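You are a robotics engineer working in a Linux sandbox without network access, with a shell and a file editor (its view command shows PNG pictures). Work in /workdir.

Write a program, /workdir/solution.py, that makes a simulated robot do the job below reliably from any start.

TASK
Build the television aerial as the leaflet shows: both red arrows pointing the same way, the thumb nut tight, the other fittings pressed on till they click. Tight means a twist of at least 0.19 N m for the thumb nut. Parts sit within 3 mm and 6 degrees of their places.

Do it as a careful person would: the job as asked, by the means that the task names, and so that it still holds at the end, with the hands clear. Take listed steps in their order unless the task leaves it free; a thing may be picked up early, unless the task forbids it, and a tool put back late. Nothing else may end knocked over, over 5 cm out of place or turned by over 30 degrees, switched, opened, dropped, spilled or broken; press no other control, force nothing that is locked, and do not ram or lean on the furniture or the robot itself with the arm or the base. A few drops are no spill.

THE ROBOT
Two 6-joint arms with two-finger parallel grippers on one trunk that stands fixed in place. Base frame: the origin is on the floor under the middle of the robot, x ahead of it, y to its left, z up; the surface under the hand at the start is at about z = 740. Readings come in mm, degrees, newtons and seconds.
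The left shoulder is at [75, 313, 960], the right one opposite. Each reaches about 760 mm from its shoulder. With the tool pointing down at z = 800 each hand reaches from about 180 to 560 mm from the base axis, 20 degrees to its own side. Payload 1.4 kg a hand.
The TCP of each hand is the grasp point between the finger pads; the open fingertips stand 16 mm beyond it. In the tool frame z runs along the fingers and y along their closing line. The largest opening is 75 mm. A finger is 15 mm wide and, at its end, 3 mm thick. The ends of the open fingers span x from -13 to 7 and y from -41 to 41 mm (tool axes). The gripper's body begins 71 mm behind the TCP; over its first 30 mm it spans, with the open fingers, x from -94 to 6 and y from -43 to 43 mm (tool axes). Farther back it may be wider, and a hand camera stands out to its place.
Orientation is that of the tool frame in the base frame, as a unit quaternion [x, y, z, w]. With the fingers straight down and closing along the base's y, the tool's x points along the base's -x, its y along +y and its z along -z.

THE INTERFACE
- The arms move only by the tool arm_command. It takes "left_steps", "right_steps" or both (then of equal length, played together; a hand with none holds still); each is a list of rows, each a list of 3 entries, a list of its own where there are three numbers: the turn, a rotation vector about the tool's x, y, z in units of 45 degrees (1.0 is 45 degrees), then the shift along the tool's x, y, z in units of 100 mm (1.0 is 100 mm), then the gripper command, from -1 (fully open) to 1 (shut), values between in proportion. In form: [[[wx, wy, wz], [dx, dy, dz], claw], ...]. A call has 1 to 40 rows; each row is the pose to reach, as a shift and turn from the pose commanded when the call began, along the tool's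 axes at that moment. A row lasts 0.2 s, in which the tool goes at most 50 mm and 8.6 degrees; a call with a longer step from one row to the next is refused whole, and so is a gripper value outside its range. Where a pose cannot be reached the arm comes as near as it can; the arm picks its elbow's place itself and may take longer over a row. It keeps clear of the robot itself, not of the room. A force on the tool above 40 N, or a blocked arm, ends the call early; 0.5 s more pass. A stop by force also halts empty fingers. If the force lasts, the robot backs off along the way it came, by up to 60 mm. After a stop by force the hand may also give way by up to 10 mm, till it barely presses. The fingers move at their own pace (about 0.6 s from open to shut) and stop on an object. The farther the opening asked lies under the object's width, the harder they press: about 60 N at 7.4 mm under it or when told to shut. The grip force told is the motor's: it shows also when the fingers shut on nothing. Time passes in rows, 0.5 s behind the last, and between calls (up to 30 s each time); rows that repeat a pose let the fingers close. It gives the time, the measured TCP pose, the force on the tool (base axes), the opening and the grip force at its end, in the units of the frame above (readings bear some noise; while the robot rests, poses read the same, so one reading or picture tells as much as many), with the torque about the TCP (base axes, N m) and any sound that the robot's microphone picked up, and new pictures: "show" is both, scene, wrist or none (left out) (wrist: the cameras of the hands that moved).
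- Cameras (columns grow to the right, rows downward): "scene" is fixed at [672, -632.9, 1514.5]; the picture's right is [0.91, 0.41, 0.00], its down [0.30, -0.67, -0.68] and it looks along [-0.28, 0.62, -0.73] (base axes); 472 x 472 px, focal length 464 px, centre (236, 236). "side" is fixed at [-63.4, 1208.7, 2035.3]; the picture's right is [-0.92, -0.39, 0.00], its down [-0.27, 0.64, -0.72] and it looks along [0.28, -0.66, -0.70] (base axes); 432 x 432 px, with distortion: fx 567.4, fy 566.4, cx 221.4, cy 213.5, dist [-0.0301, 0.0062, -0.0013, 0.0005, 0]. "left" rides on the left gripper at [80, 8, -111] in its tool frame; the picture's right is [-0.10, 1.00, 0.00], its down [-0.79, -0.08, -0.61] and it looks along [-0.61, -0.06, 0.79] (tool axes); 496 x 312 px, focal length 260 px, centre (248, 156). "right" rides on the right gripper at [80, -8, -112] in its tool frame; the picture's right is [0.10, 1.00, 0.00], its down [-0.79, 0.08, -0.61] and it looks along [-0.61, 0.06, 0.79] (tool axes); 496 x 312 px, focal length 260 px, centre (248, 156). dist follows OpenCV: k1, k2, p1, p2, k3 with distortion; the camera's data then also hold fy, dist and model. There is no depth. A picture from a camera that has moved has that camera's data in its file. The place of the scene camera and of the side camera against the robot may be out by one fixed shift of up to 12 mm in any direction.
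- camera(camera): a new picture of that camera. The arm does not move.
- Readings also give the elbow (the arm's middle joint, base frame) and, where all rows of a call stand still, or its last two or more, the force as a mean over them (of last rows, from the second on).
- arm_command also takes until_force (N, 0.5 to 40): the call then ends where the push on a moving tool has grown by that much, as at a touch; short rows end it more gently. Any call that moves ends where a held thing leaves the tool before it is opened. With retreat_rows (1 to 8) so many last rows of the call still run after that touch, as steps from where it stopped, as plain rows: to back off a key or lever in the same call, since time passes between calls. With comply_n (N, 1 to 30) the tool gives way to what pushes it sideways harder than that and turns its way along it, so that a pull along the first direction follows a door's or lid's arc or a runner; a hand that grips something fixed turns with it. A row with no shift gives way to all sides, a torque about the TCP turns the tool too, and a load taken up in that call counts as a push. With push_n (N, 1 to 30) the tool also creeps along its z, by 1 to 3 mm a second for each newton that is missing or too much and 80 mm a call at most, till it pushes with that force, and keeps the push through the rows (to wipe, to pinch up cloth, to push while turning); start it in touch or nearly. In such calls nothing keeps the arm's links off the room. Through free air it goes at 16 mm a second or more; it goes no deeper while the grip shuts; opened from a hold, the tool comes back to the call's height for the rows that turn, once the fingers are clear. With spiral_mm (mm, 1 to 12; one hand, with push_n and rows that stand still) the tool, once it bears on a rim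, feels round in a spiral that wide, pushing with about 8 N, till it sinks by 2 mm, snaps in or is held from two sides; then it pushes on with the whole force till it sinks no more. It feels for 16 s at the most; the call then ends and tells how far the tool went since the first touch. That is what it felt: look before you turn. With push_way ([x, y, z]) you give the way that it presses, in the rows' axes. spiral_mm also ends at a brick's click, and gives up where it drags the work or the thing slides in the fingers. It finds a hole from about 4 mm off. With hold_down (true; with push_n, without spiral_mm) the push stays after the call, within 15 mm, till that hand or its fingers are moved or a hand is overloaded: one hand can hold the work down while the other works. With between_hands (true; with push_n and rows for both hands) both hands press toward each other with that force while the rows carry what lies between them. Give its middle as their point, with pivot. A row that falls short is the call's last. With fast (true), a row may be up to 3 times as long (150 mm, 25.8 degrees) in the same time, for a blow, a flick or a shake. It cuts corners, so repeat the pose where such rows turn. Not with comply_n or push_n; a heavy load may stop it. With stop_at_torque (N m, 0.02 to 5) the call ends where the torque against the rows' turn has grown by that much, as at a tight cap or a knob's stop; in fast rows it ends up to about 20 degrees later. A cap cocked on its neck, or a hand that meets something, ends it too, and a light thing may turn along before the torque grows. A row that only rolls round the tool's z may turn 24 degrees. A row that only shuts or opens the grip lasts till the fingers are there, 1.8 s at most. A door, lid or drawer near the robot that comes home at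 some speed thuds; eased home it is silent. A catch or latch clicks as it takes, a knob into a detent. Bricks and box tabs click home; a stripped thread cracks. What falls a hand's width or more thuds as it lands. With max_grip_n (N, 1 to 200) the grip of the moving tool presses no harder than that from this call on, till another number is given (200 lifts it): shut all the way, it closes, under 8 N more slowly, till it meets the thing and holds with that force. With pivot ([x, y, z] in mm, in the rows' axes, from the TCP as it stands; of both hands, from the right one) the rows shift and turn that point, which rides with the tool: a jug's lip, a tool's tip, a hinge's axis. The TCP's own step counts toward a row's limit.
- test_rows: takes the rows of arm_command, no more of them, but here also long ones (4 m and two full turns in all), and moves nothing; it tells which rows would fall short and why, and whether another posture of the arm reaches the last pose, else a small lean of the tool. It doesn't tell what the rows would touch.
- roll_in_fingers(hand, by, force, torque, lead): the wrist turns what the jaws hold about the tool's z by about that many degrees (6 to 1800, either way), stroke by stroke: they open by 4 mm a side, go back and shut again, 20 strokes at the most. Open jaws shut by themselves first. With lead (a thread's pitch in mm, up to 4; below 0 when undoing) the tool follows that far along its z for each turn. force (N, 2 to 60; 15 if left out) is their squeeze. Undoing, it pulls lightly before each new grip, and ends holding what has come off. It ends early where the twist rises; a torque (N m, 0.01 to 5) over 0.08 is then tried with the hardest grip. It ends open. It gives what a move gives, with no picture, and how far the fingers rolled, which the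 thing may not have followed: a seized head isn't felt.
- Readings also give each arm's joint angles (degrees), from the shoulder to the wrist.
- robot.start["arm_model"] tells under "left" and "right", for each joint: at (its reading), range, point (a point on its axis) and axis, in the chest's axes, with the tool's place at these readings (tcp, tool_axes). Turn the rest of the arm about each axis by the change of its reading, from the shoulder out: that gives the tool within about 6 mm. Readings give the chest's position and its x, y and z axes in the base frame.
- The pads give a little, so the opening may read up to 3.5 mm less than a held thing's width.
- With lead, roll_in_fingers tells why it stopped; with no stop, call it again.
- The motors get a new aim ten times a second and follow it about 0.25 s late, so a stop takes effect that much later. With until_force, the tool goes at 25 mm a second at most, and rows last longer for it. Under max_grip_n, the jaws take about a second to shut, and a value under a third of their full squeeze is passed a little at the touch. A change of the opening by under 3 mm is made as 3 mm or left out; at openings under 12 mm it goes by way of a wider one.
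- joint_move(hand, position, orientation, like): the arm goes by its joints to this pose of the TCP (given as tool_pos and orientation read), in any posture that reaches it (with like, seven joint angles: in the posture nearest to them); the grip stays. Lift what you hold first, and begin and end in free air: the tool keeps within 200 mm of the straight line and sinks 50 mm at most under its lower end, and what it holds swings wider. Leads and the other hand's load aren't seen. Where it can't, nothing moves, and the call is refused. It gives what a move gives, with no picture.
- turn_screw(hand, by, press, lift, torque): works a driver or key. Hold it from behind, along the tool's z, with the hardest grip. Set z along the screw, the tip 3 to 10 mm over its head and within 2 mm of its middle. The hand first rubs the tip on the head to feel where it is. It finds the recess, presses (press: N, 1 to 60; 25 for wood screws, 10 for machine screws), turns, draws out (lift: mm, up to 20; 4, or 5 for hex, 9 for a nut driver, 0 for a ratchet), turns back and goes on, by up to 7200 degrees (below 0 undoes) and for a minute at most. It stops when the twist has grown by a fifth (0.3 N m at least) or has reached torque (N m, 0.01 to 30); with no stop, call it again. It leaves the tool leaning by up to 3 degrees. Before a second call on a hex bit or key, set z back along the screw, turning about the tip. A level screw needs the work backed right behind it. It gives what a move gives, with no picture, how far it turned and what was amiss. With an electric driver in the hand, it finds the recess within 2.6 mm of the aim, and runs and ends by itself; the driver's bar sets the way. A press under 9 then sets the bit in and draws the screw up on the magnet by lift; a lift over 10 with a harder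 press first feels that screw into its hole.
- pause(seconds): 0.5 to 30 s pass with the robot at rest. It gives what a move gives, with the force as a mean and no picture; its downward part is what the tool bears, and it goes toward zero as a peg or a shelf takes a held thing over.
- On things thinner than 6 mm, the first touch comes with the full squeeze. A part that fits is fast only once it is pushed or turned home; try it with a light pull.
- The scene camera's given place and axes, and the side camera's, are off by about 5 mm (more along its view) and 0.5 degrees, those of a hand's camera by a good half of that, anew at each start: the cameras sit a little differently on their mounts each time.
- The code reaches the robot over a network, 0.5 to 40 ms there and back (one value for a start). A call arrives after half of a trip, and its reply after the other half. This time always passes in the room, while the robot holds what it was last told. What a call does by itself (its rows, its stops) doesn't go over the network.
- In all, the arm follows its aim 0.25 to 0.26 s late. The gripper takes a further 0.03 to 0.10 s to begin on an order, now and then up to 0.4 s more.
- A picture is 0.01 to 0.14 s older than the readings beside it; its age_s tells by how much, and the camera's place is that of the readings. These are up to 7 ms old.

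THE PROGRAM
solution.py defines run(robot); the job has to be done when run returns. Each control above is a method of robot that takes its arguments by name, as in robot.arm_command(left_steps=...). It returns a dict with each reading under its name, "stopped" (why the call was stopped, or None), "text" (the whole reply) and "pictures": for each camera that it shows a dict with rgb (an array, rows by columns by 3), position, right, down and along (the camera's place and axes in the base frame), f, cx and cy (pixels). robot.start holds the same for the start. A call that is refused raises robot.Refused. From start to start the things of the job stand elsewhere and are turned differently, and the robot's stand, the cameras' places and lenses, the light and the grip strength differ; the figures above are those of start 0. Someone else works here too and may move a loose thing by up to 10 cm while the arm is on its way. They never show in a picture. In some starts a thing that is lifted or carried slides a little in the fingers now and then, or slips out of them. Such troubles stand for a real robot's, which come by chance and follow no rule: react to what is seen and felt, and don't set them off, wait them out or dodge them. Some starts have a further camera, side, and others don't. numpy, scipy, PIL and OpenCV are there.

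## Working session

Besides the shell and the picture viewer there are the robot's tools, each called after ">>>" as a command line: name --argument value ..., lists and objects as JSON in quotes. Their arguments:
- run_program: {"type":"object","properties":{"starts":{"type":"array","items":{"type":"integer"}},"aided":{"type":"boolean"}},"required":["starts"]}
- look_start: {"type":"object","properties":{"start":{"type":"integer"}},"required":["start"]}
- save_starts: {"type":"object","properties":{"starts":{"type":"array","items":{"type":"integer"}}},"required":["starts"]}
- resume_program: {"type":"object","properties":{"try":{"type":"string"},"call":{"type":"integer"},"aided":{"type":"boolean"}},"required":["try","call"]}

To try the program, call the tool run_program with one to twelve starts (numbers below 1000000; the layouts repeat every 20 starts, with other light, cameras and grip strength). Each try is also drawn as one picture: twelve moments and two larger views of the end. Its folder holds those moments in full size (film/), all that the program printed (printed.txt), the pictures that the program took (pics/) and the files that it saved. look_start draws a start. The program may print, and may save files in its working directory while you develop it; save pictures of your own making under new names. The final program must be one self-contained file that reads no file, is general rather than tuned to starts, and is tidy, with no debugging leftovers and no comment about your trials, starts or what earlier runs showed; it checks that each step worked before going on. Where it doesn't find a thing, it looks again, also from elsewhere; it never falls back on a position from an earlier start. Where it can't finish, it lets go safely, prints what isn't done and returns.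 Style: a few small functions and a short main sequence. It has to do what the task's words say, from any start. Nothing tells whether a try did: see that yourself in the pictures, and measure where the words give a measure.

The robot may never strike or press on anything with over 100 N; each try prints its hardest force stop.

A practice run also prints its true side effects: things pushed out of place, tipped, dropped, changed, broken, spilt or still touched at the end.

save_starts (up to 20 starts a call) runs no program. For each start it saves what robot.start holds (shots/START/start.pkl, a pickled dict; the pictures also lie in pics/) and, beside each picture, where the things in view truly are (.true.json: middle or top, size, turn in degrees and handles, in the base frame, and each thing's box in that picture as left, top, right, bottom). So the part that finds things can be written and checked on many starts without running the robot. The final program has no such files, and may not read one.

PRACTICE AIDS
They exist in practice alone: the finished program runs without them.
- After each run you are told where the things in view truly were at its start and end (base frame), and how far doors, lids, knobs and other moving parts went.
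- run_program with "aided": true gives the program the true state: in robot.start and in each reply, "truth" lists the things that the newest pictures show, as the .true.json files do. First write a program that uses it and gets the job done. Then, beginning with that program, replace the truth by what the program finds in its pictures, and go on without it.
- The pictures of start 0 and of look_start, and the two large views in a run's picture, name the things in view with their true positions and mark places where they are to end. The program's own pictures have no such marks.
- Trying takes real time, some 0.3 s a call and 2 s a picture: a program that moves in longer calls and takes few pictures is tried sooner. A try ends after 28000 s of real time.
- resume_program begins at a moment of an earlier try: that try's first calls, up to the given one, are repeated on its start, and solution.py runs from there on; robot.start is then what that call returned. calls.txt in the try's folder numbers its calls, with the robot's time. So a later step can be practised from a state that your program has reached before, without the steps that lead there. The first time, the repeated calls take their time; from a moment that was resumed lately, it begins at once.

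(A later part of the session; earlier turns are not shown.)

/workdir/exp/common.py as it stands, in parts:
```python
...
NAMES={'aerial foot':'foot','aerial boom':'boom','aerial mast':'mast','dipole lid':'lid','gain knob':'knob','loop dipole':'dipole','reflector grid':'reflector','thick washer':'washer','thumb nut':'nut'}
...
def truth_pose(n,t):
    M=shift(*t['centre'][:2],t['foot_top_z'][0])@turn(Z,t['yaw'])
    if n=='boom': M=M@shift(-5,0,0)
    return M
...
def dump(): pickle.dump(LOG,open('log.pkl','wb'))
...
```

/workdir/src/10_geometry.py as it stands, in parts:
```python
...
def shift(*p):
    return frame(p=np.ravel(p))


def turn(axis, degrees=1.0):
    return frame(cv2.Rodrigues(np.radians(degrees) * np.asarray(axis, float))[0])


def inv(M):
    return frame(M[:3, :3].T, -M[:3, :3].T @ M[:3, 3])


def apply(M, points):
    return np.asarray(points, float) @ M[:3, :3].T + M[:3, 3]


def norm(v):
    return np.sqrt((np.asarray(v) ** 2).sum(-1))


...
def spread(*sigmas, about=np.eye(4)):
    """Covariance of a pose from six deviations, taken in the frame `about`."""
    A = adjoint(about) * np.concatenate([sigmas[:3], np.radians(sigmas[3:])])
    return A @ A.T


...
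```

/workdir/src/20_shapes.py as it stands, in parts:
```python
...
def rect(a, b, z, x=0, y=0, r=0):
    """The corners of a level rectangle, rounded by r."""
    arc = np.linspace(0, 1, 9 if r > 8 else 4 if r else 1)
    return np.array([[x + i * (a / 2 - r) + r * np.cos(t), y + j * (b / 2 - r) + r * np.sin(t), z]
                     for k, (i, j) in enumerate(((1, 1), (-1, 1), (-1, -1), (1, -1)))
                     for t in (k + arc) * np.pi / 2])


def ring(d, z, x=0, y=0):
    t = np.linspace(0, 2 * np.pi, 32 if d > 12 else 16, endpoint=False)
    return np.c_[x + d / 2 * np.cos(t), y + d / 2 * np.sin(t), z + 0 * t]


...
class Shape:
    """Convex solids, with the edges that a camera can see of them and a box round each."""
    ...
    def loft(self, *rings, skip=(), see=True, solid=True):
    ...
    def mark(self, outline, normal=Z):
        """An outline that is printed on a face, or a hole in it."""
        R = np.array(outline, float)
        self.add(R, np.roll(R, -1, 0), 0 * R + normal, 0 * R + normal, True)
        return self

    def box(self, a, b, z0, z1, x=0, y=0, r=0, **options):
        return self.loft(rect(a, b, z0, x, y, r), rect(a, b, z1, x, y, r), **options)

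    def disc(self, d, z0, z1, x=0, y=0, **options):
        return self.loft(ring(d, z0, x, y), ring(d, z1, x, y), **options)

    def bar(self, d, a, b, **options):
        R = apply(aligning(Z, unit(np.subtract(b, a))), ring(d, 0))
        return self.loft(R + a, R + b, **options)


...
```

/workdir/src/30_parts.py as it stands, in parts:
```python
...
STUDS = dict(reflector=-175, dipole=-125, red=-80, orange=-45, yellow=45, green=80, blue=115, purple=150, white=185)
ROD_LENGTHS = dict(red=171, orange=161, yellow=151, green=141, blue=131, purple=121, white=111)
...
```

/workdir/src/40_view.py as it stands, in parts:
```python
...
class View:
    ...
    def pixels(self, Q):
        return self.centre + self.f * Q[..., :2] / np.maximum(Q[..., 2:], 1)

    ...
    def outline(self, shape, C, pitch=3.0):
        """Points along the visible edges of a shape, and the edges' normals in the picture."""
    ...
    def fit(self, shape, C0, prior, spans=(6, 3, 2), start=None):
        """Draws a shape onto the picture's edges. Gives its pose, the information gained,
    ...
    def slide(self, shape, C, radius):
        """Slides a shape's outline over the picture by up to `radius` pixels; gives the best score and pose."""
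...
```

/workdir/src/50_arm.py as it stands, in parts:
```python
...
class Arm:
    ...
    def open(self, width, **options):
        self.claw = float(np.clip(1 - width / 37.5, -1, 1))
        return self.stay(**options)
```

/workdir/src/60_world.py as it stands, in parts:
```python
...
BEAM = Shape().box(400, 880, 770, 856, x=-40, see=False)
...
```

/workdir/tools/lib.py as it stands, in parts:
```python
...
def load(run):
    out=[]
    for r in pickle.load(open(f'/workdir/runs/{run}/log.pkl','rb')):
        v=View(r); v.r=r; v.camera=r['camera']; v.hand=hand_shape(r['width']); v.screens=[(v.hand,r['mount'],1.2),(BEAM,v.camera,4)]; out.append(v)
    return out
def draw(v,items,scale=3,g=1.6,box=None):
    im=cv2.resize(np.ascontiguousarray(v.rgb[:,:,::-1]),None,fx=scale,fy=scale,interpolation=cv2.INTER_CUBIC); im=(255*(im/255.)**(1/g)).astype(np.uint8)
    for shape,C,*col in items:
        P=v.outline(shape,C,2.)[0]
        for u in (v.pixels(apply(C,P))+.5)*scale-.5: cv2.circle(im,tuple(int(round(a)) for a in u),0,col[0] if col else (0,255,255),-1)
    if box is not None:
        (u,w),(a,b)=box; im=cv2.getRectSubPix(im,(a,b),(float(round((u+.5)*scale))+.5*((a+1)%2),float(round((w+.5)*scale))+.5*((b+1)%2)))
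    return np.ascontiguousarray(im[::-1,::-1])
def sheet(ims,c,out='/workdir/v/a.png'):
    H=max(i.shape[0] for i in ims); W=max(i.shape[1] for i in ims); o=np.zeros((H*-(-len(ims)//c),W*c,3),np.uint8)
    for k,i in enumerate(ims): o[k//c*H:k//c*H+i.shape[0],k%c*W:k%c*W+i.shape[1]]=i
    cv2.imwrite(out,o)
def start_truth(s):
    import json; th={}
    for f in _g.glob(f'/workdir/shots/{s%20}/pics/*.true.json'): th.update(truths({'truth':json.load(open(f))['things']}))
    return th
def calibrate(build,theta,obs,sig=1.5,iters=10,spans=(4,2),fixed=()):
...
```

View /workdir/v/a.png

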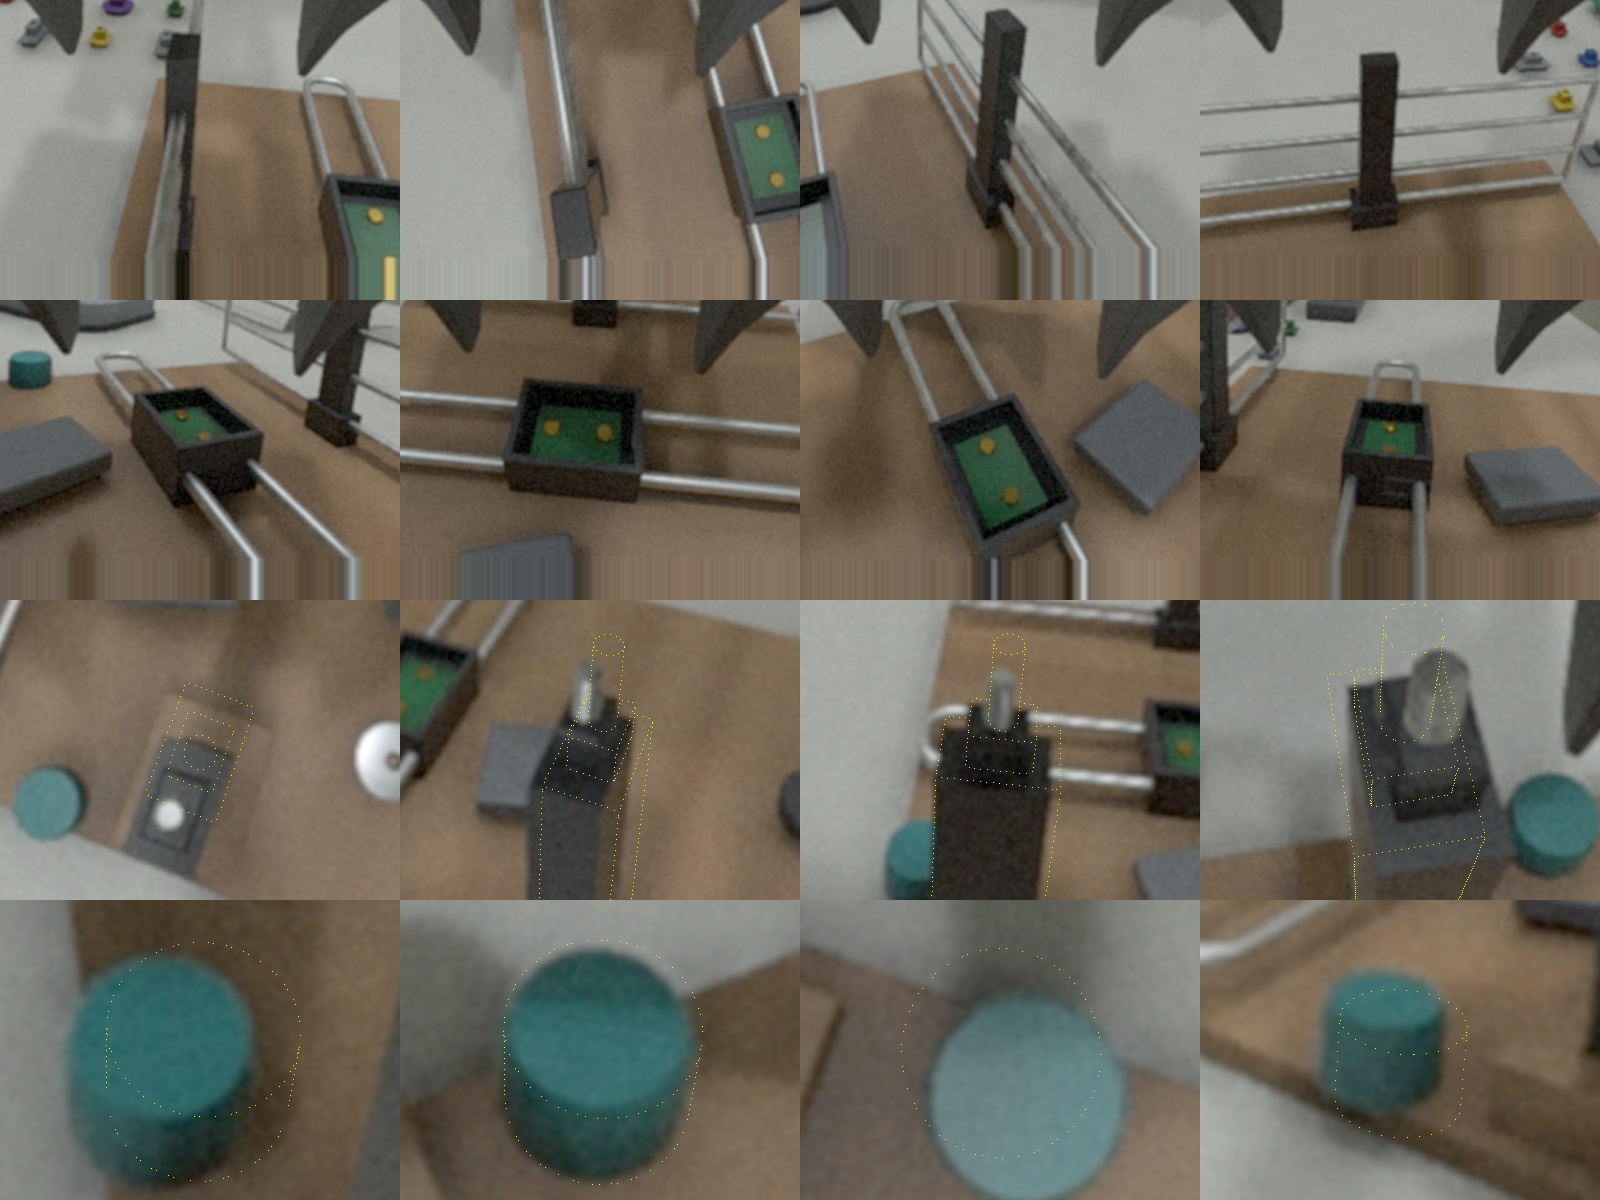

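```bash
cd /workdir; cat > tools/models.py <<'E'
from lib import *
def foot(p,a=None):
    H=p['H']; S=Shape().box(p['L'],p['W'],p['h0'],H,r=p['r']).box(p['L0'],p['W0'],0,p['h0'],r=p['r0']).mark(rect(p['sa'],p['sb'],H,p['sx']))
    half=[[p['a0'],p['aw'],H],[p['a1'],p['aw'],H],[p['a1'],p['ah'],H]]; S.mark(half+[[p['a2'],0,H]]+[[x,-y,z] for x,y,z in half[::-1]])
    return S.loft(ring(p['kd'],H,p['kx'],p['ky']),ring(p['kd'],p['kh']-1,p['kx'],p['ky']),ring(p['kd']-1.6,p['kh'],p['kx'],p['ky']))
def boom(p,a=None):
    H=p['H']; S=Shape().box(p['L'],p['W'],0,H,x=p['x'],r=p['r']).mark(rect(p['ha'],p['hb'],H)).mark([[p['a0'],p['aw'],H],[p['a1'],0,H],[p['a0'],-p['aw'],H]])
    for k in range(9):
        x=p[f's{k}']; S.loft(rect(p['sa'],p['sb'],H,x),rect(p['sa'],p['sb'],p['sh']-1,x),rect(p['sa']-1.6,p['sb']-1.6,p['sh'],x))
    return S
def mast(p,a=None): return Shape().box(p['a'],p['b'],0,p['h1'],skip=(0,)).box(p['ta'],p['tb'],p['h1'],p['h2']).disc(p['d'],p['h2'],p['h3'])
def rod(p,L):
    S=Shape().box(p['a'],p['b'],0,p['h']).mark(rect(p['sa'],p['sb'],0),-Z)
    for s in (1,-1): S.bar(p['d'],(0,s*p['b']/2,p['z']),(0,s*(L+p['dl'])/2,p['z']),skip=(0,))
    return S
def dipole(p,a=None):
    a,b,h,t=p['a'],p['b'],p['h'],p['t']; S=Shape().box(a,b,0,h,solid=False).mark(rect(a-2*t,b-2*t,h)).mark(rect(p['pa'],p['pb'],p['pz'])).box(a,b,0,p['pz']-1,see=False)
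    for s in (1,-1):
        S.box(t,b,0,h,x=s*(a-t)/2,see=False).box(a,t,0,h,y=s*(b-t)/2,see=False).disc(p['dd'],p['pz'],p['dz'],y=s*p['dy'],skip=(0,))
        for u in (1,-1): S.bar(p['d'],(u*p['x'],s*b/2,p['z']),(u*p['x'],s*98,p['z']),skip=(0,1))
    return S
def reflector(p,a=None):
    S=Shape().box(p['a'],p['b'],0,p['h']).box(p['pa'],p['pb'],p['h'],p['H'])
    for k in range(4): S.bar(p['d'],(p['x'],-p['y'],p[f'z{k}']),(p['x'],p['y'],p[f'z{k}']),skip=(0,1))
    for s in (1,-1): S.bar(p['ed'],(p['x'],s*p['y'],p['z0']),(p['x'],s*p['y'],p['z3']),skip=(0,1))
    return S
def lid(p,a=None): return Shape().box(p['a'],p['b'],p['z'],p['h'],r=p['r']).box(p['pa'],p['pb'],0,p['z'])
def washer(p,a=None): return Shape().disc(p['d'],0,p['h']).mark(ring(p['i'],p['h']))
def nut(p,a=None): return Shape().disc(p['d'],0,p['h']).mark(ring(p['b'],p['h'])).mark(ring(p['i'],p['h']))
def knob(p,a=None): return Shape().disc(p['d'],0,p['h'])
M=dict(foot=(foot,dict(L=200,W=120.6,H=29.5,h0=10.4,r=30.4,L0=202.5,W0=121.2,r0=29.5,sa=25.3,sb=16.25,sx=0,a0=31.5,a1=61.5,a2=86.5,aw=9.4,ah=23.9,kd=5.5,kx=-62,ky=-15.1,kh=40.2)),
 boom=(boom,dict(L=390,W=22,H=12,x=5,r=3.5,ha=14.2,hb=10.5,a0=18.7,a1=33.9,aw=6.7,sa=5.75,sb=9.8,sh=18.4,**{f's{k}':x for k,x in enumerate(STUDS.values())})),
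 mast=(mast,dict(a=24.5,b=16,h1=108,ta=13.5,tb=10,h2=118,d=6,h3=133.5)),
 rod=(rod,dict(a=14,b=20,h=24,sa=7,sb=11,d=5,z=14,dl=0)),
 dipole=(dipole,dict(a=36,b=48,h=24,t=3,pa=24,pb=34,pz=15,dd=6,dz=17,dy=10,d=5,x=11,z=16)),
 reflector=(reflector,dict(a=14,b=20,h=14,pa=10,pb=14,H=98,d=4,x=0,y=105,ed=3.5,z0=10,z1=32,z2=54,z3=76)),
 lid=(lid,dict(a=36,b=48,z=6,h=13,r=2,pa=29,pb=41)),washer=(washer,dict(d=25,h=5,i=7)),nut=(nut,dict(d=26.5,h=14,b=12,i=5.5)),knob=(knob,dict(d=22.5,h=16)))
def kind(n): return 'rod' if n in ROD_LENGTHS else n
def shape_of(n): f,p=M[kind(n)]; return f(p,ROD_LENGTHS.get(n))
def pri(*s): return np.linalg.inv(spread(*s))
def candidates(n,t):
    if not t['tilt']: return [truth_pose(n,t)]
    if n in ROD_LENGTHS and t['tilt']==90: return [shift(t['centre'])@turn(Z,t['yaw'])@turn(Y,s*90)@shift(0,0,-12) for s in (1,-1)]
    return []
def observations(runs,near=260):
    obs=[]; SH={n:shape_of(n) for n in list(NAMES.values())+list(ROD_LENGTHS)}
    for run in runs:
        s=int(run.split('start')[1]); th=start_truth(s); last=None
        for i,v in enumerate(load(run)):
            if last is not None and np.abs(v.r['read']-last).max()<1.5: continue
            last=v.r['read']; v.run=run; v.i=i
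            v.screens+=[(SH[n],inv(c)@v.camera,4) for n,t in th.items() for c in candidates(n,t)[:1] if n in('mast','reflector')]
            for n,t in th.items():
                best=None
                for O in candidates(n,t):
                    C0=inv(v.camera)@O; P=v.outline(SH[n],C0)[0]
                    if len(P)<30 or norm(apply(C0,P)).mean()>near*(1.4 if n in('foot','boom') else 1): continue
                    C=v.slide(SH[n],C0,min(14,2600/norm(apply(C0,P)).mean()))[1]
                    C,H,q,k=v.fit(SH[n],C,pri(5,5,5,1.5,1.5,1.5),(5,4,3))
                    if best is None or q>best['q0']: best=dict(view=v,name=n,C=C,C0=C0,O=O,H=H,q0=q,n=k,arg=ROD_LENGTHS.get(n),prior=pri(5,5,5,1.5,1.5,1.5))
                if best: obs.append(best)
            v.slope_maps=None
    return obs
E
cat > /tmp/h.py <<'E'
import sys; sys.path.insert(0,'/workdir/tools')
from models import *
obs=observations(['008_start3','008_start4']); ims=[]
for k,(f,p) in M.items():
    O=[o for o in obs if kind(o['name'])==k and o['q0']>.25 and o['n']>30]; print(k,end=' ')
    if not O: continue
    calibrate(f,p,O,spans=(5,2),fixed={'foot':('L',),'boom':('L',),'mast':('h3',),'rod':('dl',),'dipole':('b',),'reflector':('H',),'lid':('b','h'),'washer':('d',),'nut':('h',),'knob':('h',)}[k])
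    if k not in('foot',):
      for o in sorted(O,key=lambda o:-o['n'])[:2 if k in('boom','mast','rod','dipole','reflector','lid') else 1]:
        v=o['view']; S=f(p,o['arg']); P=v.outline(S,o['C'])[0]
        ims.append(draw(v,[(S,o['C'])],{'boom':2,'reflector':1.5,'mast':2.5,'dipole':2.5}.get(k,4),box=(np.median(v.pixels(apply(o['C'],P)),0),(400,300))))
sheet(ims,4); pickle.dump({k:p for k,(f,p) in M.items()},open('/workdir/v/params.pkl','wb'))
E
time python /tmp/h.py
```

```text
foot 45 rms,quality [0.31 0.84] W=120.32±0.07 H=29.52±0.08 h0=9.96±0.05 r=30.29±0.07 L0=200.07±0.09 W0=120.62±0.08 r0=30.19±0.13 sa=25.16±0.07 sb=16.04±0.06 sx=0.02±0.05 a0=31.42±0.06 a1=61.39±0.05 a2=86.39±0.08 aw=9.40±0.03 ah=23.73±0.08 kd=5.67±0.07 kx=-62.08±0.06 ky=-15.14±0.06 kh=40.43±0.11
  mean shift [ 0.54 -0.7  -1.53  0.15  0.06  0.52] sd [2.59 2.38 3.26 0.52 0.5  0.59]
boom 34 rms,quality [0.38 0.75] W=21.92±0.03 H=10.79±0.05 x=3.09±0.21 r=3.52±0.16 ha=14.58±0.13 hb=10.70±0.10 a0=18.79±0.10 a1=33.71±0.23 aw=6.96±0.11 sa=5.60±0.03 sb=9.50±0.03 sh=17.19±0.07 s0=-177.93±0.20 s1=-127.85±0.16 s2=-81.71±0.13 s3=-45.84±0.11 s4=45.70±0.10 s5=80.67±0.12 s6=115.71±0.14 s7=150.94±0.16 s8=185.94±0.20
  mean shift [ 2.71 -1.66  1.11 -0.62 -0.27  0.35] sd [3.7  2.89 3.44 1.47 0.62 0.51]
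mast 5 rms,quality [0.42 0.62] a=26.07±0.85 b=15.94±0.44 h1=108.02±1.14 ta=15.36±0.60 tb=9.88±0.29 h2=119.42±0.75 d=5.69±0.27
  mean shift [-2.8   1.02 -1.63 -0.5   0.14  0.54] sd [6.32 3.   5.6  1.11 1.16 0.68]
numpy/_core/fromnumeric.py:3860: RuntimeWarning: Mean of empty slice.
  return _methods._mean(a, axis=axis, dtype=dtype,
numpy/_core/_methods.py:136: RuntimeWarning: invalid value encountered in divide
  ret = um.true_divide(
Traceback (most recent call last):
  File "/tmp/h.py", line 11, in <module>
    ims.append(draw(v,[(S,o['C'])],{'boom':2,'reflector':1.5,'mast':2.5,'dipole':2.5}.get(k,4),box=(np.median(v.pixels(apply(o['C'],P)),0),(400,300))))
               ~~~~^^^^^^^^^^^^^^^^^^^^^^^^^^^^^^^^^^^^^^^^^^^^^^^^^^^^^^^^^^^^^^^^^^^^^^^^^^^^^^^^^^^^^^^^^^^^^^^^^^^^^^^^^^^^^^^^^^^^^^^^^^^^^^^^^^^
  File "/workdir/tools/lib.py", line 14, in draw
    (u,w),(a,b)=box; im=cv2.getRectSubPix(im,(a,b),(float(round((u+.5)*scale))+.5*((a+1)%2),float(round((w+.5)*scale))+.5*((b+1)%2)))
                                                          ~~~~~^^^^^^^^^^^^^^
ValueError: cannot convert float NaN to integer

real	0m23.758s
user	0m22.551s
sys	0m1.271s
```

```bash
cd /workdir; sed -i 's/for o in sorted(O,key=lambda o:-o\[.n.\])/for o in sorted([o for o in O if len(o["view"].outline(f(p,o["arg"]),o["C"])[0])>20],key=lambda o:-o["n"]*o["q"][1])/' /tmp/h.py
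python - <<'E'
s=open('/workdir/tools/models.py').read()
s=s.replace("S=Shape().box(p['L'],p['W'],0,H,x=p['x'],r=p['r'])","S=Shape().box(p['L'],p['W'],p['z0'],H,x=p['x'],r=p['r'])")
s=s.replace("L=390,W=22,H=12,x=5,","L=390,W=22,H=12,z0=1.2,x=3,").replace("enumerate(STUDS.values())","enumerate((-178,-128,-82,-46,46,81,116,151,186))")
s=s.replace("if n in('mast','reflector')]","if n in('mast','reflector')]; v.screens=[(S,B,g if g!=4 or S is BEAM else 2) for S,B,g in v.screens]")
s=s.replace("obs.append(best)","obs.append(best)").replace("""            v.slope_maps=None""","""            v.slope_maps=None; v.screens=v.screens[:2]""")
open('/workdir/tools/models.py','w').write(s)
E
sed -i "s/'boom':('L',)/'boom':('L','H')/" /tmp/h.py; sed -i 's/M=M@shift(-5,0,0)/M=M@shift(-3,0,0)/' exp/common.py; python /tmp/h.py 2>&1 | tail -n +3
```

```text
boom 36 rms,quality [0.39 0.75] W=21.90±0.03 z0=1.20±0.05 x=3.05±0.20 r=3.46±0.15 ha=14.58±0.13 hb=10.69±0.10 a0=18.74±0.10 a1=33.72±0.22 aw=6.96±0.11 sa=5.62±0.03 sb=9.49±0.03 sh=18.41±0.04 s0=-178.22±0.19 s1=-128.75±0.16 s2=-82.58±0.12 s3=-46.28±0.10 s4=45.66±0.10 s5=80.68±0.12 s6=115.78±0.14 s7=150.95±0.16 s8=185.94±0.19
  mean shift [ 0.95 -1.97 -0.28 -0.53 -0.25  0.34] sd [3.66 2.81 3.29 1.46 0.57 0.52]
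mast 32 rms,quality [0.4  0.63] a=23.70±0.15 b=15.04±0.09 h1=109.81±0.16 ta=13.22±0.10 tb=9.39±0.07 h2=119.99±0.11 d=5.29±0.05
  mean shift [-0.7  -0.06 -0.88 -0.47 -0.36  0.75] sd [4.56 3.64 4.01 0.88 0.58 1.29]
rod 85 rms,quality [0.51 0.57] a=13.93±0.04 b=20.00±0.04 h=24.50±0.06 sa=12.89±0.26 sb=10.78±0.22 d=3.86±0.02 z=12.59±0.04
  mean shift [-1.31  2.41 -0.09  0.11  0.19 -0.13] sd [6.28 6.53 8.62 1.19 2.16 1.1 ]
dipole 20 rms,quality [0.49 0.55] a=35.46±0.07 h=23.34±0.09 t=2.74±0.03 pa=22.17±0.09 pb=32.85±0.12 pz=15.75±0.10 dd=5.79±0.10 dz=17.65±0.11 dy=10.15±0.07 d=2.96±0.03 x=11.36±0.03 z=14.77±0.08
  mean shift [ 1.22  4.36 -3.12 -0.13  0.54  0.38] sd [5.4  4.88 5.55 1.42 2.37 1.12]
reflector 14 rms,quality [0.51 0.58] a=13.73±0.11 b=22.99±0.13 h=14.55±0.10 pa=9.15±0.05 pb=14.58±0.07 d=3.49±0.02 x=0.02±0.04 y=105.46±0.29 ed=3.03±0.06 z0=12.11±0.10 z1=33.65±0.09 z2=55.91±0.09 z3=78.14±0.09
  mean shift [ 3.85  7.19 -2.9  -0.23  0.7   0.57] sd [2.97 3.4  6.02 2.53 2.32 1.86]
lid 13 rms,quality [0.45 0.53] a=35.58±0.17 z=6.25±0.07 r=1.82±0.19 pa=26.66±0.19 pb=38.42±0.27
  mean shift [ 5.63 -3.08 -0.43 -0.61 -0.52  0.11] sd [4.6  2.92 6.43 2.07 2.29 1.16]
washer 10 rms,quality [0.35 0.8 ] h=4.49±0.13 i=5.92±0.13
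  mean shift [ 3.96 -0.79 -3.92  0.63 -0.1   0.01] sd [6.92 2.12 3.08 0.74 0.66 0.06]
nut 10 rms,quality [0.46 0.7 ] d=26.05±0.16 b=12.00±0.00 i=5.24±0.12
  mean shift [ 7.28 -2.97  0.24 -0.06  0.52 -0.  ] sd [3.5  2.49 4.8  1.19 0.94 0.11]
knob 11 rms,quality [0.4  0.79] d=21.62±0.16
  mean shift [ 2.38 -1.07 -1.7   1.56  0.66 -0.02] sd [5.51 2.67 4.37 0.9  1.32 0.1 ]
```

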